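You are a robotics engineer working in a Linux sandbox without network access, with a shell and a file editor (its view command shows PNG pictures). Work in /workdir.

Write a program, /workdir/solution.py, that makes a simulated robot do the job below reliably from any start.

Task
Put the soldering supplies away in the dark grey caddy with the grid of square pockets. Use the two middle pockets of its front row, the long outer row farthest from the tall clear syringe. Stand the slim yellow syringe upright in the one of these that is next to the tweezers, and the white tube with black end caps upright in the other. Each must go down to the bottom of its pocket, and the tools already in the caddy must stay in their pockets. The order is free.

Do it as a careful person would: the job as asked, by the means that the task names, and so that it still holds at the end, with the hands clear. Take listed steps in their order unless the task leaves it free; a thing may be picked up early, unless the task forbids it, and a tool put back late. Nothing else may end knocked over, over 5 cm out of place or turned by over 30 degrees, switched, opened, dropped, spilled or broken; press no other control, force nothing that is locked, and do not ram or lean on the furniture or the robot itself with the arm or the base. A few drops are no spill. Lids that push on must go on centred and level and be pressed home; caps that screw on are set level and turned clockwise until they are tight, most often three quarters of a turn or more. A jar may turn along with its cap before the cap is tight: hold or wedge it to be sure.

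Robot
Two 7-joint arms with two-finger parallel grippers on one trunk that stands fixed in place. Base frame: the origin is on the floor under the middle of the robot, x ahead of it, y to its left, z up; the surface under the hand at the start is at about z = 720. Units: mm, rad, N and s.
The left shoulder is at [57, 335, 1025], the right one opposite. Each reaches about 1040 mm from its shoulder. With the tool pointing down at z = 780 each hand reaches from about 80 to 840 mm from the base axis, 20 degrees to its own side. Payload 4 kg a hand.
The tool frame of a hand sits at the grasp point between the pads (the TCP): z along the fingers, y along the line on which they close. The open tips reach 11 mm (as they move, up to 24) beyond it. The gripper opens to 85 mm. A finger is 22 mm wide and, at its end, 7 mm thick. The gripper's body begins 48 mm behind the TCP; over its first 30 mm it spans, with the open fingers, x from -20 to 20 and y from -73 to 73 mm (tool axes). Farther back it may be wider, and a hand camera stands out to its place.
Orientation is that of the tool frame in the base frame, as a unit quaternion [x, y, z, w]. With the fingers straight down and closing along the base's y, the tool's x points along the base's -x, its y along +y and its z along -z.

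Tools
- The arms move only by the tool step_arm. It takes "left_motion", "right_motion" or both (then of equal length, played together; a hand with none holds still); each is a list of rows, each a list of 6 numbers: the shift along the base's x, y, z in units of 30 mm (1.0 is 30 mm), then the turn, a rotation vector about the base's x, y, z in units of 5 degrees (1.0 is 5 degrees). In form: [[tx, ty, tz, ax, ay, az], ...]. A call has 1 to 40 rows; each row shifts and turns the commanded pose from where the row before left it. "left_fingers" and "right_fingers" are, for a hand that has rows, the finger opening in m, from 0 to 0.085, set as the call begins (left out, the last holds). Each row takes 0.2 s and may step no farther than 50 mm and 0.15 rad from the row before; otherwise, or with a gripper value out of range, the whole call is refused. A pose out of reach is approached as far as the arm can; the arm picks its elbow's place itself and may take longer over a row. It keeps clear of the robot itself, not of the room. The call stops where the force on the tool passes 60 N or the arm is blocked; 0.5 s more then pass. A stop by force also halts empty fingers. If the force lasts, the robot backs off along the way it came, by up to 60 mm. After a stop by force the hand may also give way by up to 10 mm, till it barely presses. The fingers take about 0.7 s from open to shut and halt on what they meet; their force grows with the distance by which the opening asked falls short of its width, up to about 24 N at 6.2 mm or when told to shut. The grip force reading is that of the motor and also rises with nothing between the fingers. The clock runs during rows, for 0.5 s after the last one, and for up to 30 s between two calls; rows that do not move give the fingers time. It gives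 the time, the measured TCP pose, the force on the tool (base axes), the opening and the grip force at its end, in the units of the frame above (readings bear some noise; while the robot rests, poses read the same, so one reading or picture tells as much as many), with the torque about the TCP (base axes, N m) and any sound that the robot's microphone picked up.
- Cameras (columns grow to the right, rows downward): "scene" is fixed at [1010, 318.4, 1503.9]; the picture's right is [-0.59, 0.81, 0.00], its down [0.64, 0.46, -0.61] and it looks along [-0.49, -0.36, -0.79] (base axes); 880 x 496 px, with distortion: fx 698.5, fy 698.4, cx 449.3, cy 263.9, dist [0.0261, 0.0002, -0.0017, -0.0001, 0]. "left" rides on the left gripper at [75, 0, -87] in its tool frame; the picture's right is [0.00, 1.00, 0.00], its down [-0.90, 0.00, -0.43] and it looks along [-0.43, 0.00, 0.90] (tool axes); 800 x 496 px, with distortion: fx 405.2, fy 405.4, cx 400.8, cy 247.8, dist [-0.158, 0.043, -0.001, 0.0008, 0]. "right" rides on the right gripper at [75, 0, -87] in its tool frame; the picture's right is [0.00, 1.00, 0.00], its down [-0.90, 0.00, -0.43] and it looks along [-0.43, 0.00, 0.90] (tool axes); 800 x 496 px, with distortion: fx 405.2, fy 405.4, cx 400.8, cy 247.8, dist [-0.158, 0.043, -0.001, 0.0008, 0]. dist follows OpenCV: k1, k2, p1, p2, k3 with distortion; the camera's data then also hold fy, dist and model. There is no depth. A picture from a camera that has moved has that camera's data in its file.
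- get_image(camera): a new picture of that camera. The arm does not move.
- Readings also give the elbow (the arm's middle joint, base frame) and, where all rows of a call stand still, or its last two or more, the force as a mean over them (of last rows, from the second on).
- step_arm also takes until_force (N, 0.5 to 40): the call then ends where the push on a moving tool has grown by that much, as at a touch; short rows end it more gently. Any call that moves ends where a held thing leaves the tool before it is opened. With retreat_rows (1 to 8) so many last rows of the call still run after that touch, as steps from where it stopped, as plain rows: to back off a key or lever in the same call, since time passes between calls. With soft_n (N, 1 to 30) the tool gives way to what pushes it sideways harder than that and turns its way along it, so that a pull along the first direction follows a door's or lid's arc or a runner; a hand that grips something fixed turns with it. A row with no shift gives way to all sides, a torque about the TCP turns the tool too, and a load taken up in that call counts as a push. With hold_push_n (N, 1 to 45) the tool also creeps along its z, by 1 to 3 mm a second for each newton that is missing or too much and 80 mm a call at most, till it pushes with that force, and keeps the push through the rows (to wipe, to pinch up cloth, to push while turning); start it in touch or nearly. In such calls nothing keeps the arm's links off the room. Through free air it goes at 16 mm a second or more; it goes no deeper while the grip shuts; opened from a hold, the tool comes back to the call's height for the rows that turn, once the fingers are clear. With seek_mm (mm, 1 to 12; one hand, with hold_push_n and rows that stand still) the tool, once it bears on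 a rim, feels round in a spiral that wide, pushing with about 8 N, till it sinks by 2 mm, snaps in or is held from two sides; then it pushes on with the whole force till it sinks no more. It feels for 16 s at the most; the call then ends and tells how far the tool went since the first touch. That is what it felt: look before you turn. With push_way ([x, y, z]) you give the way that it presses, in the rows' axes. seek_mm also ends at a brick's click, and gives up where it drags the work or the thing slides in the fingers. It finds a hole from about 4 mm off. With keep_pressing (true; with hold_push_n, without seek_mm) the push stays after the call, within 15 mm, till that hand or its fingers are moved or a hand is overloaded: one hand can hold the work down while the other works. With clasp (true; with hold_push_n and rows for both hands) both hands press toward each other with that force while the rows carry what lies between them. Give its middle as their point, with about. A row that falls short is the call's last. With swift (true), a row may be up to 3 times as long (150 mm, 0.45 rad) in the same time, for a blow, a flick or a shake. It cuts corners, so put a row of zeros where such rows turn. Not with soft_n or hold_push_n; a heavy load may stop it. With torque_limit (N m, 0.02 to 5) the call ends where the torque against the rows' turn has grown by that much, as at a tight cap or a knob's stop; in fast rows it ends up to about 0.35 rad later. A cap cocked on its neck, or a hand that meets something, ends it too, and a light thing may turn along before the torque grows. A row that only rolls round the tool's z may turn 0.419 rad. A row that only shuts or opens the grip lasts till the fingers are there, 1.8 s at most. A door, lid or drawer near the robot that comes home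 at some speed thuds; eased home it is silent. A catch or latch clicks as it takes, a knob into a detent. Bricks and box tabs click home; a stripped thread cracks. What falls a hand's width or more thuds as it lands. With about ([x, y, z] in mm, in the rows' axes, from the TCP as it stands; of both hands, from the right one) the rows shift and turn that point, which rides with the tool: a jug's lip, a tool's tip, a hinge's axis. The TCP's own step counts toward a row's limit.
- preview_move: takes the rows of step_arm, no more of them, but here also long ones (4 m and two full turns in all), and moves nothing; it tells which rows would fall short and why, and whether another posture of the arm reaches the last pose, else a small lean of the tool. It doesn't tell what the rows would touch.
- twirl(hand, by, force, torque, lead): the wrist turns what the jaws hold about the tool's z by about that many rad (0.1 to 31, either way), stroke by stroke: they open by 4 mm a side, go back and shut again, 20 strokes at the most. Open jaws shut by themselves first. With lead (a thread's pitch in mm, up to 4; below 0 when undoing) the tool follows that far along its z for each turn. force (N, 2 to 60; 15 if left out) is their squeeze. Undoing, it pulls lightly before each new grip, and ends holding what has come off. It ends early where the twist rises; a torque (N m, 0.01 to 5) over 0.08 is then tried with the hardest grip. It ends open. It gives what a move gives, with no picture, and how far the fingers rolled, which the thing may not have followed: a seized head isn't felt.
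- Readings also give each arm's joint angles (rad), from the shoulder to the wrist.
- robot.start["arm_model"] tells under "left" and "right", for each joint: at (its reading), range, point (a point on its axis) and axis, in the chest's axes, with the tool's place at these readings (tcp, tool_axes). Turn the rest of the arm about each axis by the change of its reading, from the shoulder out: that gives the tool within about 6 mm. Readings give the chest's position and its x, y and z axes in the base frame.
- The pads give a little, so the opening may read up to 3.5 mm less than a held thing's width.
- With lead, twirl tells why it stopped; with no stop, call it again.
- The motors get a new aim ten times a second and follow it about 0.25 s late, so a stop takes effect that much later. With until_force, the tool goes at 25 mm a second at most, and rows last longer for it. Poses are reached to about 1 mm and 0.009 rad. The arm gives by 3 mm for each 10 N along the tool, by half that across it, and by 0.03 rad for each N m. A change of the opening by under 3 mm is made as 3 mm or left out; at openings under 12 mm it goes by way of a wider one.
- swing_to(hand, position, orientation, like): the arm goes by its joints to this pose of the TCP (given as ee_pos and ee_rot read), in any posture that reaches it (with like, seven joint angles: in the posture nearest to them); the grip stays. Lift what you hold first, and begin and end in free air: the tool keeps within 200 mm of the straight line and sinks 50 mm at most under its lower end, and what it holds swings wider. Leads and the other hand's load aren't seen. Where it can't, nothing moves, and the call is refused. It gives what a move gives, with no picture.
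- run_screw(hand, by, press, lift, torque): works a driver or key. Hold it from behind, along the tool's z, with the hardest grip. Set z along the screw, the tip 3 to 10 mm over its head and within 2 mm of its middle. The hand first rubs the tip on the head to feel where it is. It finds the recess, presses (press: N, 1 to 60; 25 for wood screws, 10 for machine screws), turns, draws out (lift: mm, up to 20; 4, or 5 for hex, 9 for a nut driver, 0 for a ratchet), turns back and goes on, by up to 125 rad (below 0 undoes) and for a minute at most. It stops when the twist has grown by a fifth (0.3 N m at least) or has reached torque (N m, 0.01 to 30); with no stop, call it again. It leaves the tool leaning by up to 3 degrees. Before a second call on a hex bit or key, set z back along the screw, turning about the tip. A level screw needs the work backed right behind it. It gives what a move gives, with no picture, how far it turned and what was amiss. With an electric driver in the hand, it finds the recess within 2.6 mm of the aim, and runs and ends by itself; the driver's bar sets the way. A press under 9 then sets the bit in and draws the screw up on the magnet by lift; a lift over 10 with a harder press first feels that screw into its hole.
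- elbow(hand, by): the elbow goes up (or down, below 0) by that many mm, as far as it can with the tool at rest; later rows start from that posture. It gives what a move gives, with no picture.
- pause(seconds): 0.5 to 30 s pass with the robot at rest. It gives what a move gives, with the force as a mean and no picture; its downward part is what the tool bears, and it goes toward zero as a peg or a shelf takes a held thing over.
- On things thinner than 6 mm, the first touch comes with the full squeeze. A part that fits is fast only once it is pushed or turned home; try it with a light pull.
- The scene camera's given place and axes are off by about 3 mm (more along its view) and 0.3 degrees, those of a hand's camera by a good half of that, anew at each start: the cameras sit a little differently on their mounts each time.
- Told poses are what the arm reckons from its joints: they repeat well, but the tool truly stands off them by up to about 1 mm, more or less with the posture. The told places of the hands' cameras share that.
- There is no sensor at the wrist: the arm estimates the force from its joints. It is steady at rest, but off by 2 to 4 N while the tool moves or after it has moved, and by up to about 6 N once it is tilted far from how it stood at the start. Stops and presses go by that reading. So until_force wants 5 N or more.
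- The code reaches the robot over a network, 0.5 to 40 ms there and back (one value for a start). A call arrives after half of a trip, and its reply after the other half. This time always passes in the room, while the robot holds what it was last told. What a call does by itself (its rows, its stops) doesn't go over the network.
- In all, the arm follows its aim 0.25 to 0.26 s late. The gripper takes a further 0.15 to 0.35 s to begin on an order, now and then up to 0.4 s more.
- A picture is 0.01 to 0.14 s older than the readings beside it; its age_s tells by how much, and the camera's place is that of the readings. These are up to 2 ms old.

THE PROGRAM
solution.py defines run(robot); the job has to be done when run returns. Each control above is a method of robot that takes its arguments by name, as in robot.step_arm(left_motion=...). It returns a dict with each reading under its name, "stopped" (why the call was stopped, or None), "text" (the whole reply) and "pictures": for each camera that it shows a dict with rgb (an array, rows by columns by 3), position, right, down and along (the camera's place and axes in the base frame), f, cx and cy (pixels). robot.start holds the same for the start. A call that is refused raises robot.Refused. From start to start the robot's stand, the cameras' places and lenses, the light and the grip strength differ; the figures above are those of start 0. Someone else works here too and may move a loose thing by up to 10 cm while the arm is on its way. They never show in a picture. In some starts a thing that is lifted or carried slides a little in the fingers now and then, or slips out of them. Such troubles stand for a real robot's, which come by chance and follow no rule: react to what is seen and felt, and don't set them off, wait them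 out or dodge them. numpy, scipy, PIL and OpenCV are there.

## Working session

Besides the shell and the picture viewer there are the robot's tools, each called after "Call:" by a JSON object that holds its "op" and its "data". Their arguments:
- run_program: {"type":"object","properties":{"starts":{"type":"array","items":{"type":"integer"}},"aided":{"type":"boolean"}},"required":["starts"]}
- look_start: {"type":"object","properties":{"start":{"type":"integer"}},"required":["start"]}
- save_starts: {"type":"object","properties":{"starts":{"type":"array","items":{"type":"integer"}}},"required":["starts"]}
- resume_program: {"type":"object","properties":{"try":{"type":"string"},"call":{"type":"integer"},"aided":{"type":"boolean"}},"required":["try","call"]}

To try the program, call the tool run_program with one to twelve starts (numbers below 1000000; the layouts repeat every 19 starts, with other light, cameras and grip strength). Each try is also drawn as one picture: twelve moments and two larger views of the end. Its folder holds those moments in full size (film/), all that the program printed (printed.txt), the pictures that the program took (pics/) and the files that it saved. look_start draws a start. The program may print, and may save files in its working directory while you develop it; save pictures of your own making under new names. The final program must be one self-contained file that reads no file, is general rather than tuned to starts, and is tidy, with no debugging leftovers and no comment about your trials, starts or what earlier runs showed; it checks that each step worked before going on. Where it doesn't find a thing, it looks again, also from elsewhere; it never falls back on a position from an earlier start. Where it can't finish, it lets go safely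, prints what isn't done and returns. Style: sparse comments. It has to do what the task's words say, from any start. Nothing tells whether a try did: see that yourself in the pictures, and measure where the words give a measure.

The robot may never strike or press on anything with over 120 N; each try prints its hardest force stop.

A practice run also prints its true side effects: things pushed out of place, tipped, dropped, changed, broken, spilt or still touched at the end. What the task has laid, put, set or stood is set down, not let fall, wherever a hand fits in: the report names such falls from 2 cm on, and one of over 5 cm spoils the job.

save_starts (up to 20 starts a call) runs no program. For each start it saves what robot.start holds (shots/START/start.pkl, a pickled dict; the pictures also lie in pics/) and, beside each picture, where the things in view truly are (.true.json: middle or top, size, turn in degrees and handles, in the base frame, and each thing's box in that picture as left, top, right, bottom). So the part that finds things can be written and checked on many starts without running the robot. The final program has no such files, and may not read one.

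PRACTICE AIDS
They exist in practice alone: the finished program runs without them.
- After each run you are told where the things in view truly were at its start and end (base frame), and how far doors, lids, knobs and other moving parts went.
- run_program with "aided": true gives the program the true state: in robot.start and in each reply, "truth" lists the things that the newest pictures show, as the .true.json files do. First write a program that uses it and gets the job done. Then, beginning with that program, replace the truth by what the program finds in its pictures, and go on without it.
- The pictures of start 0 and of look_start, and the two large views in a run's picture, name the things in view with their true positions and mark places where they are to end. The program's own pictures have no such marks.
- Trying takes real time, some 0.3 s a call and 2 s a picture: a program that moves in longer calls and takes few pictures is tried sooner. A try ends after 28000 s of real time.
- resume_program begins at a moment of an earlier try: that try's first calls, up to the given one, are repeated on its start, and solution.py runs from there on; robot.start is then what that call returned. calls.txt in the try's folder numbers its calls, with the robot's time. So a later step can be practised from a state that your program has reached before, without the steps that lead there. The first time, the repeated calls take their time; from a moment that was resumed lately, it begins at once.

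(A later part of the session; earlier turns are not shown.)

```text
81.7 go [679.0, 85.4, 852.2] 0 45 29.7 0.1  [('MOVED', 'flux syringe', [771.0, 119.0, 800.0], 90.0, [771.0, 114.0, 800.0], 90.0, 0)]
81.7 look in [679.0, 85.4, 852.2] 0 45 29.7 0.1  []
81.7 look  [679.0, 85.4, 852.2] 0 45 29.7 0.1  []
END {'name': 'solder wire tube', 'centre': [774.0, 84.0, 786.0], 'size': [22.0, 22.0, 123.0], 'yaw': 75.0, 'tilt': 180, 'foot_top_z': [724.0, 847.0]}
83.5 go [578.4, 85.1, 952.2] 0 45 29.7 0.0  []
83.5 look end [578.4, 85.1, 952.2] 0 45 29.7 0.0  []
83.5 look  [578.4, 85.1, 952.2] 0 45 29.7 0.0  []

start 7: the program ran to its end; ended at 82 s after 62 calls; force stops 0; side effects: none; picture: runs/010_start7/film.png
truly, at the start (base frame, mm): flux syringe middle [610.0, 124.0, 727.0], turned 0.0 degrees; tweezer caddy first pocket top [724.0, 65.0, 724.0], turned -90.0 degrees; solder wire tube middle [721.0, -198.0, 733.0], turned 52.0 degrees; tweezer caddy second pocket top [724.0, 34.0, 724.0], turned -90.0 degrees; ceramic tweezers middle [731.0, 105.0, 790.0], turned -135.0 degrees; straight tweezers middle [729.0, 134.0, 782.0], turned -135.0 degrees; straight tweezers middle [761.0, 136.0, 795.0], turned -136.0 degrees; coated tweezers middle [790.0, 134.0, 798.0], turned -136.0 degrees; lint-free wipe middle [806.0, 301.0, 791.0], its own corners [[750.0, 366.0, 791.0], [754.0, 231.0, 791.0], [862.0, 235.0, 791.0], [858.0, 370.0, 791.0]], 100% lying open; steel pick middle [758.0, 101.0, 782.0], turned -135.0 degrees; straight tweezers middle [761.0, 74.0, 795.0], turned -136.0 degrees; sealed wipe pack middle [804.0, 303.0, 774.0], turned -90.0 degrees; straight tweezers middle [789.0, 102.0, 794.0], turned -136.0 degrees; coated tweezers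 middle [823.0, 133.0, 806.0], turned -135.0 degrees; sealed wipe pack middle [804.0, 304.0, 741.0], turned -90.0 degrees; steel probe middle [790.0, 71.0, 789.0], turned -135.0 degrees
truly, at the end (base frame, mm): flux syringe middle [724.0, 65.0, 800.0], turned 89.0 degrees; tweezer caddy first pocket top [724.0, 65.0, 724.0], turned -90.0 degrees; solder wire tube middle [724.0, 34.0, 786.0], turned 74.0 degrees; tweezer caddy second pocket top [724.0, 34.0, 724.0], turned -90.0 degrees; ceramic tweezers middle [731.0, 105.0, 790.0], turned -136.0 degrees; straight tweezers middle [729.0, 134.0, 782.0], turned -135.0 degrees; straight tweezers middle [761.0, 74.0, 795.0], turned -136.0 degrees; solder wire middle [747.0, -53.0, 779.0]; steel pick middle [758.0, 101.0, 782.0], turned -135.0 degrees; straight tweezers middle [761.0, 136.0, 795.0], turned -136.0 degrees; straight tweezers middle [789.0, 102.0, 794.0], turned -136.0 degrees; steel probe middle [790.0, 71.0, 789.0], turned -135.0 degrees; coated tweezers middle [790.0, 134.0, 798.0], turned -136.0 degrees; large syringe middle [826.0, 75.0, 837.0], turned -136.0 degrees; tweezer caddy middle [770.0, 50.0, 770.0], turned -90.0 degrees; coated tweezers middle [823.0, 133.0, 806.0], turned -135.0 degrees
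truly, parts that move: glass dispenser dish slides from 0 (shut) to 6 (open) mm: -0 at the start, -0 to -0 on the way, -0 at the end; elbow lock knob turns from 0 (shut) to 180 (open) degrees: 0 at the start, 0 to 0 on the way, 0 at the end; microscope elbow turns from -40 (shut) to 6 (open) degrees: 0 at the start, 0 to 0 on the way, 0 at the end; microscope boom turns from -4 (shut) to 18 (open) degrees: 0 at the start, 0 to 0 on the way, 0 at the end
 34.6, 826.1] 0 45 21.6 37.8 stopped in row 32 (right hand): the force on the tool changed by as mu [('inhand', [18.0, 0.0, 39.0], 180)]
78.0 look down [709.0, 34.6, 826.1] 0 45 21.6 37.8 stopped in row 32 (right hand): the force on the tool changed by as mu [('inhand', [18.0, 0.0, 39.0], 180)]
79.3 grip [709.0, 34.6, 826.0] 0 45 29.6 0.2  [('MOVED', 'flux syringe', [724.0, 65.0, 800.0], 89.0, [723.0, 69.0, 800.0], 89.0, 3), ('inhand', [18.0, -1.0, 39.0], 180)]
80.6 go [629.1, 33.8, 850.8] 0 45 29.6 0.1  [('MOVED', 'flux syringe', [723.0, 69.0, 800.0], 89.0, [723.0, 66.0, 800.0], 89.0, 0)]
80.6 look in [629.1, 33.8, 850.8] 0 45 29.6 0.1  []
80.6 look  [629.1, 33.8, 850.8] 0 45 29.6 0.1  []
END {'name': 'solder wire tube', 'centre': [724.0, 34.0, 786.0], 'size': [22.0, 22.0, 123.0], 'yaw': 74.0, 'tilt': 180, 'foot_top_z': [724.0, 847.0]}
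82.3 go [528.5, 33.9, 951.4] 0 45 29.6 0.0  []
82.3 look end [528.5, 33.9, 951.4] 0 45 29.6 0.0  []
82.3 look  [528.5, 33.9, 951.4] 0 45 29.6 0.0  []

start 8: the program ran to its end; ended at 83 s after 62 calls; force stops 0; side effects: none; picture: runs/010_start8/film.png
truly, at the start (base frame, mm): flux syringe middle [660.0, 124.0, 727.0], turned 0.0 degrees; tweezer caddy first pocket top [774.0, 65.0, 724.0], turned -90.0 degrees; solder wire tube middle [771.0, -198.0, 733.0], turned 52.0 degrees; tweezer caddy second pocket top [774.0, 34.0, 724.0], turned -90.0 degrees; ceramic tweezers middle [781.0, 105.0, 790.0], turned -135.0 degrees; straight tweezers middle [779.0, 134.0, 782.0], turned -135.0 degrees; straight tweezers middle [811.0, 136.0, 795.0], turned -136.0 degrees; straight tweezers middle [811.0, 74.0, 795.0], turned -136.0 degrees; steel pick middle [808.0, 101.0, 782.0], turned -135.0 degrees; solder wire middle [750.0, -387.0, 725.0]; coated tweezers middle [840.0, 134.0, 798.0], turned -136.0 degrees; straight tweezers middle [839.0, 102.0, 794.0], turned -136.0 degrees; glass dispenser dish middle [885.0, -335.0, 841.0], slid to -0.0 (shut 0.0, open 6.0); coated tweezers middle [873.0, 134.0, 806.0], turned -135.0 degrees; steel probe middle [840.0, 71.0, 789.0], turned -135.0 degrees; lint-free wipe middle [856.0, 301.0, 791.0], its own corners [[800.0, 367.0, 791.0], [804.0, 232.0, 791.0], [912.0, 235.0, 791.0], [908.0, 370.0, 791.0]], 100% lying open
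truly, at the end (base frame, mm): flux syringe middle [774.0, 65.0, 800.0], turned 89.0 degrees; tweezer caddy first pocket top [774.0, 66.0, 724.0], turned -90.0 degrees; solder wire tube middle [773.0, 35.0, 786.0], turned 75.0 degrees; tweezer caddy second pocket top [774.0, 35.0, 724.0], turned -90.0 degrees; ceramic tweezers middle [781.0, 105.0, 790.0], turned -136.0 degrees; straight tweezers middle [779.0, 134.0, 782.0], turned -135.0 degrees; straight tweezers middle [811.0, 74.0, 795.0], turned -136.0 degrees; solder wire middle [798.0, -56.0, 779.0]; steel pick middle [808.0, 101.0, 782.0], turned -135.0 degrees; straight tweezers middle [811.0, 136.0, 795.0], turned -136.0 degrees; straight tweezers middle [839.0, 102.0, 794.0], turned -136.0 degrees; steel probe middle [840.0, 71.0, 789.0], turned -135.0 degrees; coated tweezers middle [840.0, 134.0, 798.0], turned -136.0 degrees; tweezer caddy middle [820.0, 50.0, 770.0], turned -90.0 degrees; large syringe middle [876.0, 75.0, 837.0], turned -136.0 degrees; coated tweezers middle [872.0, 134.0, 806.0], turned -135.0 degrees
truly, parts that move: glass dispenser dish slides from 0 (shut) to 6 (open) mm: -0 at the start, -0 to -0 on the way, -0 at the end; elbow lock knob turns from 0 (shut) to 180 (open) degrees: 0 at the start, 0 to 0 on the way, 0 at the end; microscope elbow turns from -40 (shut) to 6 (open) degrees: 0 at the start, 0 to 0 on the way, 0 at the end; microscope boom turns from -4 (shut) to 18 (open) degrees: 0 at the start, 0 to 0 on the way, 0 at the end
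, 35.5, 825.4] 0 45 21.6 21.1 stopped in row 32 (right hand): the force on the tool changed by as mu [('inhand', [18.0, 0.0, 38.0], 180)]
79.0 look down [759.6, 35.5, 825.4] 0 45 21.6 21.1 stopped in row 32 (right hand): the force on the tool changed by as mu [('inhand', [18.0, 0.0, 38.0], 180)]
80.4 grip [758.9, 34.2, 825.5] 0 45 29.6 0.1  [('MOVED', 'flux syringe', [774.0, 66.0, 800.0], 89.0, [774.0, 69.0, 800.0], 89.0, 3), ('inhand', [18.0, 1.0, 38.0], 180)]
81.7 go [679.1, 34.4, 850.6] 0 45 29.6 0.1  [('MOVED', 'flux syringe', [774.0, 69.0, 800.0], 89.0, [774.0, 65.0, 800.0], 89.0, 0)]
81.7 look in [679.1, 34.4, 850.6] 0 45 29.6 0.1  []
81.7 look  [679.1, 34.4, 850.6] 0 45 29.6 0.1  []
END {'name': 'solder wire tube', 'centre': [773.0, 35.0, 786.0], 'size': [22.0, 22.0, 123.0], 'yaw': 75.0, 'tilt': 180, 'foot_top_z': [724.0, 847.0]}
83.4 go [578.9, 35.0, 950.5] 0 45 29.6 0.0  []
83.4 look end [578.9, 35.0, 950.5] 0 45 29.6 0.0  []
83.4 look  [578.9, 35.0, 950.5] 0 45 29.6 0.0  []

start 9: the program ran to its end; ended at 85 s after 62 calls; force stops 0; side effects: none; picture: runs/010_start9/film.png
truly, at the start (base frame, mm): flux syringe middle [660.0, 174.0, 727.0], turned 0.0 degrees; tweezer caddy first pocket top [774.0, 115.0, 724.0], turned -90.0 degrees; solder wire tube middle [771.0, -148.0, 733.0], turned 52.0 degrees; tweezer caddy second pocket top [774.0, 84.0, 724.0], turned -90.0 degrees; ceramic tweezers middle [781.0, 155.0, 790.0], turned -135.0 degrees; straight tweezers middle [779.0, 184.0, 782.0], turned -135.0 degrees; straight tweezers middle [811.0, 186.0, 795.0], turned -136.0 degrees; steel pick middle [808.0, 151.0, 782.0], turned -135.0 degrees; straight tweezers middle [811.0, 124.0, 795.0], turned -136.0 degrees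; coated tweezers middle [840.0, 184.0, 798.0], turned -136.0 degrees; straight tweezers middle [839.0, 152.0, 794.0], turned -136.0 degrees; coated tweezers middle [873.0, 183.0, 806.0], turned -135.0 degrees; steel probe middle [840.0, 121.0, 789.0], turned -135.0 degrees; lint-free wipe middle [856.0, 351.0, 791.0], its own corners [[800.0, 416.0, 791.0], [804.0, 281.0, 791.0], [912.0, 285.0, 791.0], [908.0, 420.0, 791.0]], 100% lying open; large syringe middle [876.0, 125.0, 837.0], turned -136.0 degrees; sealed wipe pack middle [854.0, 353.0, 774.0], turned -90.0 degrees
truly, at the end (base frame, mm): flux syringe middle [773.0, 114.0, 800.0], turned 91.0 degrees; tweezer caddy first pocket top [774.0, 115.0, 724.0], turned -90.0 degrees; solder wire tube middle [772.0, 83.0, 786.0], turned 75.0 degrees; tweezer caddy second pocket top [774.0, 84.0, 724.0], turned -90.0 degrees; ceramic tweezers middle [781.0, 155.0, 790.0], turned -136.0 degrees; straight tweezers middle [779.0, 184.0, 782.0], turned -135.0 degrees; straight tweezers middle [811.0, 124.0, 795.0], turned -136.0 degrees; solder wire middle [794.0, -4.0, 779.0]; steel pick middle [808.0, 151.0, 782.0], turned -135.0 degrees; straight tweezers middle [811.0, 186.0, 795.0], turned -136.0 degrees; straight tweezers middle [839.0, 152.0, 794.0], turned -136.0 degrees; steel probe middle [840.0, 121.0, 789.0], turned -135.0 degrees; coated tweezers middle [840.0, 184.0, 798.0], turned -136.0 degrees; large syringe middle [876.0, 125.0, 837.0], turned -136.0 degrees; tweezer caddy middle [820.0, 100.0, 770.0], turned -90.0 degrees; coated tweezers middle [873.0, 183.0, 806.0], turned -135.0 degrees
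truly, parts that move: glass dispenser dish slides from 0 (shut) to 6 (open) mm: -0 at the start, -0 to -0 on the way, -0 at the end; elbow lock knob turns from 0 (shut) to 180 (open) degrees: 0 at the start, 0 to 0 on the way, 0 at the end; microscope elbow turns from -40 (shut) to 6 (open) degrees: 0 at the start, 0 to 0 on the way, 0 at the end; microscope boom turns from -4 (shut) to 18 (open) degrees: 0 at the start, 0 to 0 on the way, 0 at the end
.6, 824.9] 0 45 21.6 26.0 stopped in row 32 (right hand): the force on the tool changed by as mu [('inhand', [17.0, 1.0, 38.0], 179)]
80.3 look down [759.1, 83.6, 824.9] 0 45 21.6 26.0 stopped in row 32 (right hand): the force on the tool changed by as mu [('inhand', [17.0, 1.0, 38.0], 179)]
81.7 grip [758.6, 82.9, 825.2] 0 45 29.5 0.1  [('MOVED', 'flux syringe', [773.0, 115.0, 800.0], 91.0, [772.0, 118.0, 800.0], 91.0, 4), ('inhand', [18.0, 0.0, 37.0], 180)]
83.0 go [678.3, 83.5, 849.8] 0 45 29.5 0.1  [('MOVED', 'flux syringe', [772.0, 118.0, 800.0], 91.0, [772.0, 114.0, 800.0], 91.0, 0)]
83.0 look in [678.3, 83.5, 849.8] 0 45 29.5 0.1  []
83.0 look  [678.3, 83.5, 849.8] 0 45 29.5 0.1  []
END {'name': 'solder wire tube', 'centre': [772.0, 83.0, 786.0], 'size': [22.0, 22.0, 123.0], 'yaw': 75.0, 'tilt': 180, 'foot_top_z': [724.0, 847.0]}
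84.8 go [578.5, 83.5, 950.7] 0 45 29.5 0.1  []
84.8 look end [578.5, 83.5, 950.7] 0 45 29.5 0.1  []
84.8 look  [578.5, 83.5, 950.7] 0 45 29.5 0.1  []

start 10: the program ran to its end; ended at 86 s after 62 calls; force stops 0; side effects: none; picture: runs/010_start10/film.png
truly, at the start (base frame, mm): flux syringe middle [610.0, 124.0, 727.0], turned 0.0 degrees; tweezer caddy first pocket top [724.0, 65.0, 724.0], turned -90.0 degrees; solder wire tube middle [721.0, -198.0, 733.0], turned 52.0 degrees; tweezer caddy second pocket top [724.0, 34.0, 724.0], turned -90.0 degrees; ceramic tweezers middle [731.0, 105.0, 790.0], turned -135.0 degrees; straight tweezers middle [729.0, 134.0, 782.0], turned -135.0 degrees; straight tweezers middle [761.0, 136.0, 795.0], turned -136.0 degrees; coated tweezers middle [790.0, 134.0, 798.0], turned -136.0 degrees; steel pick middle [758.0, 101.0, 782.0], turned -135.0 degrees; straight tweezers middle [761.0, 74.0, 795.0], turned -136.0 degrees; straight tweezers middle [789.0, 102.0, 794.0], turned -136.0 degrees; lint-free wipe middle [806.0, 301.0, 791.0], its own corners [[750.0, 367.0, 791.0], [754.0, 232.0, 791.0], [862.0, 235.0, 791.0], [858.0, 370.0, 791.0]], 100% lying open; coated tweezers middle [823.0, 134.0, 806.0], turned -135.0 degrees; sealed wipe pack middle [804.0, 303.0, 774.0], turned -90.0 degrees; large syringe middle [826.0, 75.0, 837.0], turned -135.0 degrees; sealed wipe pack middle [804.0, 304.0, 741.0], turned -90.0 degrees
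truly, at the end (base frame, mm): flux syringe middle [723.0, 66.0, 800.0], turned 89.0 degrees; tweezer caddy first pocket top [724.0, 66.0, 724.0], turned -90.0 degrees; solder wire tube middle [724.0, 35.0, 786.0], turned 75.0 degrees; tweezer caddy second pocket top [724.0, 35.0, 724.0], turned -90.0 degrees; ceramic tweezers middle [731.0, 105.0, 790.0], turned -136.0 degrees; straight tweezers middle [729.0, 134.0, 782.0], turned -135.0 degrees; straight tweezers middle [761.0, 74.0, 795.0], turned -136.0 degrees; solder wire middle [745.0, -53.0, 779.0]; steel pick middle [758.0, 101.0, 782.0], turned -135.0 degrees; straight tweezers middle [761.0, 136.0, 795.0], turned -136.0 degrees; straight tweezers middle [789.0, 102.0, 794.0], turned -136.0 degrees; steel probe middle [790.0, 71.0, 789.0], turned -135.0 degrees; coated tweezers middle [790.0, 134.0, 798.0], turned -136.0 degrees; tweezer caddy middle [770.0, 50.0, 770.0], turned -90.0 degrees; large syringe middle [826.0, 75.0, 837.0], turned -136.0 degrees; coated tweezers middle [822.0, 134.0, 806.0], turned -135.0 degrees
truly, parts that move: glass dispenser dish slides from 0 (shut) to 6 (open) mm: -0 at the start, -0 to -0 on the way, -0 at the end; elbow lock knob turns from 0 (shut) to 180 (open) degrees: 0 at the start, 0 to 0 on the way, 0 at the end; microscope elbow turns from -40 (shut) to 6 (open) degrees: 0 at the start, 0 to 0 on the way, 0 at the end; microscope boom turns from -4 (shut) to 18 (open) degrees: 0 at the start, 0 to 0 on the way, 0 at the end
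, 34.0, 823.9] 0 45 21.8 44.7 stopped in row 33 (right hand): the force on the tool changed by as mu [('inhand', [17.0, 1.0, 37.0], 180)]
81.5 look down [709.4, 34.0, 823.9] 0 45 21.8 44.7 stopped in row 33 (right hand): the force on the tool changed by as mu [('inhand', [17.0, 1.0, 37.0], 180)]
82.8 grip [709.4, 33.9, 823.9] 0 45 30.3 0.0  [('MOVED', 'flux syringe', [723.0, 66.0, 800.0], 89.0, [723.0, 69.0, 800.0], 89.0, 3), ('inhand', [17.0, 1.0, 37.0], 180)]
84.2 go [629.7, 33.2, 848.7] 0 45 30.3 0.0  [('MOVED', 'flux syringe', [723.0, 69.0, 800.0], 89.0, [723.0, 66.0, 800.0], 89.0, 0)]
84.2 look in [629.7, 33.2, 848.7] 0 45 30.3 0.0  []
84.2 look  [629.7, 33.2, 848.7] 0 45 30.3 0.0  []
END {'name': 'solder wire tube', 'centre': [724.0, 35.0, 786.0], 'size': [22.0, 22.0, 123.0], 'yaw': 75.0, 'tilt': 180, 'foot_top_z': [724.0, 847.0]}
86.0 go [529.3, 33.2, 949.0] 0 45 30.3 0.1  []
86.0 look end [529.3, 33.2, 949.0] 0 45 30.3 0.1  []
86.0 look  [529.3, 33.2, 949.0] 0 45 30.3 0.1  []

start 11: the program crashed; ended at 20 s after 13 calls; force stops 0; side effects: none; picture: runs/010_start11/film.png
truly, at the start (base frame, mm): flux syringe middle [660.0, 124.0, 727.0], turned 0.0 degrees; solder wire tube middle [771.0, -198.0, 733.0], turned 52.0 degrees; ceramic tweezers middle [781.0, 105.0, 790.0], turned -135.0 degrees; straight tweezers middle [779.0, 134.0, 782.0], turned -135.0 degrees; straight tweezers middle [811.0, 136.0, 795.0], turned -136.0 degrees; solder wire middle [750.0, -387.0, 725.0]; steel pick middle [808.0, 101.0, 782.0], turned -135.0 degrees; glass dispenser dish middle [885.0, -335.0, 841.0], slid to -0.0 (shut 0.0, open 6.0); lint-free wipe middle [856.0, 301.0, 791.0], its own corners [[800.0, 366.0, 791.0], [804.0, 231.0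, 791.0], [912.0, 235.0, 791.0], [908.0, 370.0, 791.0]], 100% lying open; coated tweezers middle [840.0, 134.0, 798.0], turned -136.0 degrees; straight tweezers middle [811.0, 74.0, 795.0], turned -136.0 degrees; sealed wipe pack middle [854.0, 303.0, 774.0], turned -90.0 degrees; glass dispenser pump cap middle [885.0, -335.0, 817.0], turned -110.0 degrees
truly, at the end (base frame, mm): flux syringe middle [696.0, 42.0, 727.0], turned -172.0 degrees; solder wire tube middle [771.0, -198.0, 733.0], turned 52.0 degrees; ceramic tweezers middle [781.0, 105.0, 790.0], turned -136.0 degrees; straight tweezers middle [811.0, 74.0, 795.0], turned -136.0 degrees; straight tweezers middle [779.0, 134.0, 782.0], turned -135.0 degrees; steel pick middle [808.0, 101.0, 782.0], turned -135.0 degrees; tweezer caddy middle [820.0, 50.0, 770.0], turned -90.0 degrees; steel probe middle [840.0, 71.0, 789.0], turned -135.0 degrees; straight tweezers middle [811.0, 136.0, 795.0], turned -136.0 degrees; straight tweezers middle [839.0, 102.0, 794.0], turned -136.0 degrees; coated tweezers middle [840.0, 134.0, 798.0], turned -136.0 degrees; large syringe middle [876.0, 75.0, 837.0], turned -136.0 degrees; coated tweezers middle [873.0, 133.0, 806.0], turned -135.0 degrees; solder wire middle [750.0, -387.0, 725.0]; glass alcohol dispenser middle [885.0, -335.0, 771.0], turned -110.0 degrees; glass dispenser pump cap middle [885.0, -335.0, 817.0], turned -110.0 degrees
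truly, parts that move: glass dispenser dish slides from 0 (shut) to 6 (open) mm: -0 at the start, -0 to -0 on the way, -0 at the end
1.6 go [480.3, 379.8, 999.7] 0 0 85.3 0.0  []
4.4 go [699.7, -5.7, 907.4] 10 15 85.3 0.1  []
4.4 look caddy [699.7, -5.7, 907.4] 10 15 85.3 0.1  []
8.8 go [660.0, 96.7, 857.3] -90 -45 40.0 0.1  []
8.8 look over [660.0, 96.7, 857.3] -90 -45 40.0 0.1  []
10.1 go [659.7, 96.9, 776.7] -90 -45 40.0 0.1  [('MOVED', 'flux syringe', [660.0, 124.0, 727.0], 0.0, [696.0, 42.0, 727.0], -172.0, 90)]
10.1 look near [659.7, 96.9, 776.7] -90 -45 40.0 0.1  []
11.5 go [659.5, 97.1, 857.2] -90 -45 40.0 0.0  []
17.6 go [589.9, -35.1, 857.1] -262 -45 40.0 0.0  []
17.6 look over [589.9, -35.1, 857.1] -262 -45 40.0 0.0  []
19.6 go [591.2, -34.6, 776.8] -262 -45 40.0 0.2  []
19.6 look near [591.2, -34.6, 776.8] -262 -45 40.0 0.2  []
Traceback (most recent call last):
  File "solution.py", line 107, in run
    _run(robot); print(' '*1500)
    ~~~~^^^^^^^
  File "solution.py", line 54, in run
    try: job(robot,log)
         ~~~^^^^^^^^^^^
  File "solution.py", line 92, in job
    pick('flux syringe',27,-45,40)
    ~~~~^^^^^^^^^^^^^^^^^^^^^^^^^^
  File "solution.py", line 77, in pick
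    A.go(g+[0,0,5],until_force=6,step=3)
    ~~~~^^^^^^^^^^^^^^^^^^^^^^^^^^^^^^^^
  File "solution.py", line 29, in go
    s.r=s.robot.step_arm(**{s.side+'_motion':rows},**kw)
        ~~~~~~~~~~~~~~~~^^^^^^^^^^^^^^^^^^^^^^^^^^^^^^^^
Refused: the rows must be a list of 1 to 40 entries

start 12: the program ran to its end; ended at 78 s after 62 calls; force stops 0; side effects: none; picture: runs/010_start12/film.png
truly, at the start (base frame, mm): flux syringe middle [660.0, 174.0, 727.0], turned 0.0 degrees; tweezer caddy first pocket top [774.0, 115.0, 724.0], turned -90.0 degrees; solder wire tube middle [771.0, -148.0, 733.0], turned 52.0 degrees; tweezer caddy second pocket top [774.0, 84.0, 724.0], turned -90.0 degrees; ceramic tweezers middle [781.0, 155.0, 790.0], turned -135.0 degrees; straight tweezers middle [779.0, 184.0, 782.0], turned -135.0 degrees; straight tweezers middle [811.0, 186.0, 795.0], turned -136.0 degrees; straight tweezers middle [811.0, 124.0, 795.0], turned -136.0 degrees; steel pick middle [808.0, 151.0, 782.0], turned -135.0 degrees; coated tweezers middle [840.0, 184.0, 798.0], turned -136.0 degrees; solder wire middle [750.0, -337.0, 725.0]; straight tweezers middle [839.0, 152.0, 794.0], turned -136.0 degrees; steel probe middle [840.0, 121.0, 789.0], turned -135.0 degrees; glass dispenser dish middle [885.0, -285.0, 841.0], slid to -0.0 (shut 0.0, open 6.0); coated tweezers middle [873.0, 183.0, 806.0], turned -135.0 degrees; large syringe middle [876.0, 125.0, 837.0], turned -136.0 degrees
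truly, at the end (base frame, mm): flux syringe middle [778.0, 115.0, 800.0], turned 84.0 degrees; tweezer caddy first pocket top [774.0, 115.0, 724.0], turned -90.0 degrees; solder wire tube middle [722.0, 88.0, 731.0], turned -11.0 degrees; tweezer caddy second pocket top [774.0, 84.0, 724.0], turned -90.0 degrees; ceramic tweezers middle [781.0, 155.0, 790.0], turned -136.0 degrees; solder wire middle [724.0, 48.0, 755.0]; straight tweezers middle [811.0, 124.0, 795.0], turned -136.0 degrees; straight tweezers middle [779.0, 184.0, 782.0], turned -135.0 degrees; straight tweezers middle [811.0, 186.0, 795.0], turned -136.0 degrees; steel pick middle [808.0, 151.0, 782.0], turned -135.0 degrees; straight tweezers middle [839.0, 152.0, 794.0], turned -136.0 degrees; steel probe middle [840.0, 121.0, 789.0], turned -135.0 degrees; large syringe middle [876.0, 125.0, 837.0], turned -135.0 degrees; coated tweezers middle [840.0, 184.0, 798.0], turned -136.0 degrees; tweezer caddy middle [820.0, 100.0, 770.0], turned -90.0 degrees; coated tweezers middle [873.0, 183.0, 806.0], turned -135.0 degrees
truly, parts that move: glass dispenser dish slides from 0 (shut) to 6 (open) mm: -0 at the start, -0 to -0 on the way, -0 at the end; elbow lock knob turns from 0 (shut) to 180 (open) degrees: 0 at the start, 0 to 0 on the way, 0 at the end; microscope elbow turns from -40 (shut) to 6 (open) degrees: 0 at the start, 0 to 0 on the way, 0 at the end; microscope boom turns from -4 (shut) to 18 (open) degrees: 0 at the start, 0 to 0 on the way, 0 at the end
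.4, 82.8, 913.5] 0 45 21.6 37.4  [('inhand', [15.0, 0.0, 41.0], 173)]
71.5 go [755.5, 84.4, 913.5] 0 45 21.6 37.7  [('inhand', [15.0, -0.0, 41.0], 173)]
73.7 go [755.0, 85.3, 899.6] 0 45 21.6 38.4 stopped in row 9 (right hand): the force on the tool changed by as muc [('inhand', [15.0, 1.0, 41.0], 173)]
73.7 look down [755.0, 85.3, 899.6] 0 45 21.6 38.4 stopped in row 9 (right hand): the force on the tool changed by as muc [('inhand', [15.0, 1.0, 41.0], 173)]
75.0 grip [755.3, 84.8, 898.9] 0 45 29.5 0.0  [('inhand', [144.0, 4.0, 93.0], 90)]
76.3 go [675.0, 84.5, 924.0] 0 45 29.5 0.0  []
76.3 look in [675.0, 84.5, 924.0] 0 45 29.5 0.0  []
76.3 look  [675.0, 84.5, 924.0] 0 45 29.5 0.0  []
END {'name': 'solder wire tube', 'centre': [722.0, 88.0, 731.0], 'size': [22.0, 22.0, 123.0], 'yaw': -11.0, 'tilt': 90, 'foot_top_z': [717.0, 746.0]}
78.1 go [574.6, 84.4, 1024.7] 0 45 29.5 0.1  []
78.1 look end [574.6, 84.4, 1024.7] 0 45 29.5 0.1  []
78.1 look  [574.6, 84.4, 1024.7] 0 45 29.5 0.1  []
```

```bash
cd /workdir; python3 - <<'EOF'
import re,glob
for s in [0,1,2,4,5,6,7,8,9,10,11,12]:
    prev=None;out=[]
    for l in open(f'runs/010_start{s}/printed.txt'):
        m=re.search(r"'inhand', \[(.*?)\], (\d+)",l)
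        if m and 'look' not in l:
            v=[float(x) for x in m[1].split(',')]
            if prev and max(abs(a-b) for a,b in zip(v,prev))>1.5 and 'grip' not in l: out.append((l[:40],prev,v,m[2]))
            prev=v
        elif not m: prev=None
    print(s,out)
EOF
grep -v look runs/010_start12/printed.txt | sed -n 26,33p | cut -c1-150; grep -v look runs/010_start2/printed.txt | sed -n 5,9p | cut -c1-190;  grep -v look runs/010_start1/printed.txt | sed -n 26,33p | cut -c1-150
```

```text
0 []
1 [('70.1 go [710.7, 33.8, 913.9] 0 45 21.6 2', [19.0, 0.0, 40.0], [21.0, 0.0, 41.0], '180')]
2 [('18.7 go [652.7, 75.9, 824.2] 0 45 0.0 19', [6.0, 0.0, 33.0], [-15.0, 1.0, 98.0], '90')]
4 []
5 []
6 []
7 []
8 [('22.2 go [673.9, 45.0, 916.4] 0 45 13.6 2', [6.0, -0.0, 33.0], [6.0, 1.0, 31.0], '0'), ('23.7 go [755.8, 64.7, 913.8] 0 45 13.6 2', [6.0, 1.0, 31.0], [5.0, 0.0, 33.0], '0'), ('69.8 go [674.6, 15.3, 915.9] 0 45 21.6 2', [17.0, -1.0, 39.0], [18.0, 1.0, 38.0], '179')]
9 [('22.5 go [673.4, 95.2, 916.8] 0 45 13.7 2', [6.0, 0.0, 32.0], [5.0, 2.0, 31.0], '0'), ('71.0 go [673.3, 65.5, 915.0] 0 45 21.6 2', [19.0, -0.0, 38.0], [17.0, 0.0, 38.0], '179')]
10 [('22.6 go [622.6, 45.0, 916.3] 0 45 13.6 4', [6.0, -1.0, 33.0], [5.0, 1.0, 32.0], '1'), ('72.0 go [623.6, 13.4, 915.7] 0 45 21.8 4', [18.0, -1.0, 38.0], [17.0, 1.0, 38.0], '179')]
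11 []
12 [('64.3 go [647.9, -69.2, 785.3] -100 -45 2', [18.0, -1.0, 38.0], [16.0, 0.0, 39.0], '93'), ('69.2 go [673.5, 63.2, 915.6] 0 45 21.6 3', [16.0, 0.0, 39.0], [14.0, 0.0, 42.0], '173')]
55.6 go [647.8, -69.2, 861.5] -100 -45 50.0 0.0  []
56.9 go [647.5, -69.2, 780.4] -100 -45 50.0 0.1  []
60.8 go [647.9, -69.2, 742.7] -100 -45 50.0 0.0 stopped in row 17 (right hand): the force on the tool changed by as mu []
61.7 go [647.7, -69.0, 745.3] -100 -45 50.0 0.0  []
63.2 grip [647.7, -69.0, 745.4] -100 -45 21.6 37.3  [('inhand', [18.0, -1.0, 38.0], 90)]
64.3 go [647.9, -69.2, 785.3] -100 -45 21.6 37.6  [('inhand', [16.0, 0.0, 39.0], 93)]
69.2 go [673.5, 63.2, 915.6] 0 45 21.6 37.7  [('inhand', [14.0, 0.0, 42.0], 173)]
70.5 go [759.4, 82.8, 913.5] 0 45 21.6 37.4  [('inhand', [15.0, 0.0, 41.0], 173)]
13.6 go [660.9, 96.7, 743.7] -90 -45 40.0 0.2 stopped in row 15 (right hand): the force on the tool changed by as mu []
14.5 go [660.3, 96.5, 747.1] -90 -45 40.0 0.1  []
15.8 grip [660.3, 96.6, 746.7] -90 -45 13.6 23.5  [('inhand', [5.0, -0.0, 33.0], 90)]
16.9 go [659.9, 96.8, 786.2] -90 -45 13.6 23.9  [('inhand', [6.0, 0.0, 33.0], 90)]
18.7 go [652.7, 75.9, 824.2] 0 45 0.0 19.2 stopped in row 6 (right hand): the held thing left the tool; the comma [('inhand', [-15.0, 1.0, 98.0], 90)]
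55.1 go [615.5, -110.0, 861.4] -100 -45 50.4 0.1  []
56.4 go [616.1, -109.9, 780.4] -100 -45 50.4 0.0  []
60.3 go [616.1, -110.6, 742.7] -100 -45 50.4 0.2 stopped in row 17 (right hand): the force on the tool changed by as mu []
61.2 go [616.0, -110.2, 745.9] -100 -45 50.4 0.0  []
62.7 grip [616.2, -110.2, 745.8] -100 -45 22.0 29.7  [('inhand', [18.0, -0.0, 39.0], 90)]
63.8 go [616.5, -110.1, 785.4] -100 -45 22.0 30.0  [('inhand', [19.0, -1.0, 39.0], 90)]
68.7 go [624.2, 13.6, 915.2] 0 45 21.6 30.1  [('inhand', [19.0, 0.0, 40.0], 180)]
70.1 go [710.7, 33.8, 913.9] 0 45 21.6 29.9  [('inhand', [21.0, 0.0, 41.0], 180)]
```

```bash
cd /workdir; python3 - <<'EOF'
import pickle,cv2,numpy as np
rows=[]
for idx in (17,18):
    ims=[]
    for s in [0,1,4,5,6,7,8,9,10,12]:
        log=pickle.load(open(f'runs/010_start{s}/log.pkl','rb'))
        im=log[idx][2]['rgb'][20:470,335:470,::-1]
        ims.append((255*(im/255.)**.6).astype(np.uint8))
        if idx==17: p=log[idx][2];print(s,p['f'],p['cx'],p['cy'],p['dist'],p['rgb'].shape)
    rows.append(np.hstack(ims))
cv2.imwrite('my/z.png',cv2.resize(np.vstack(rows),None,fx=1.45,fy=1.45,interpolation=cv2.INTER_CUBIC))
from scipy.spatial.transform import Rotation as Rot
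for s in range(0,19,3):
    d=pickle.load(open(f'shots/{s}/start.pkl','rb'));R=Rot.from_quat(d['right_ee_rot']).as_matrix();p=d['pictures']['right']
    print(((p['position']-d['right_ee_pos'])@R).round(1),(p['along']@R).round(3))
EOF
```

```text
0 405.2 400.8 247.8 [-0.158   0.043  -0.001   0.0008  0.    ] (496, 800, 3)
1 405.2 400.8 247.8 [-0.158   0.043  -0.001   0.0008  0.    ] (496, 800, 3)
4 405.2 400.8 247.8 [-0.158   0.043  -0.001   0.0008  0.    ] (496, 800, 3)
5 405.2 400.8 247.8 [-0.158   0.043  -0.001   0.0008  0.    ] (496, 800, 3)
6 405.2 400.8 247.8 [-0.158   0.043  -0.001   0.0008  0.    ] (496, 800, 3)
7 405.2 400.8 247.8 [-0.158   0.043  -0.001   0.0008  0.    ] (496, 800, 3)
8 405.2 400.8 247.8 [-0.158   0.043  -0.001   0.0008  0.    ] (496, 800, 3)
9 405.2 400.8 247.8 [-0.158   0.043  -0.001   0.0008  0.    ] (496, 800, 3)
10 405.2 400.8 247.8 [-0.158   0.043  -0.001   0.0008  0.    ] (496, 800, 3)
12 405.2 400.8 247.8 [-0.158   0.043  -0.001   0.0008  0.    ] (496, 800, 3)
[ 75.4  -0.7 -87.2] [-0.432  0.001  0.902]
[ 74.3   0.  -87.3] [-0.431 -0.001  0.902]
[ 75.3  -0.8 -87.4] [-0.431 -0.     0.903]
[ 74.8  -0.8 -87.2] [-0.431  0.002  0.902]
[ 75.8   0.4 -87.4] [-0.429 -0.002  0.904]
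[ 75.8   0.3 -87.4] [-0.43   0.001  0.903]
[ 75.8   0.6 -87.4] [-0.429  0.001  0.903]
```

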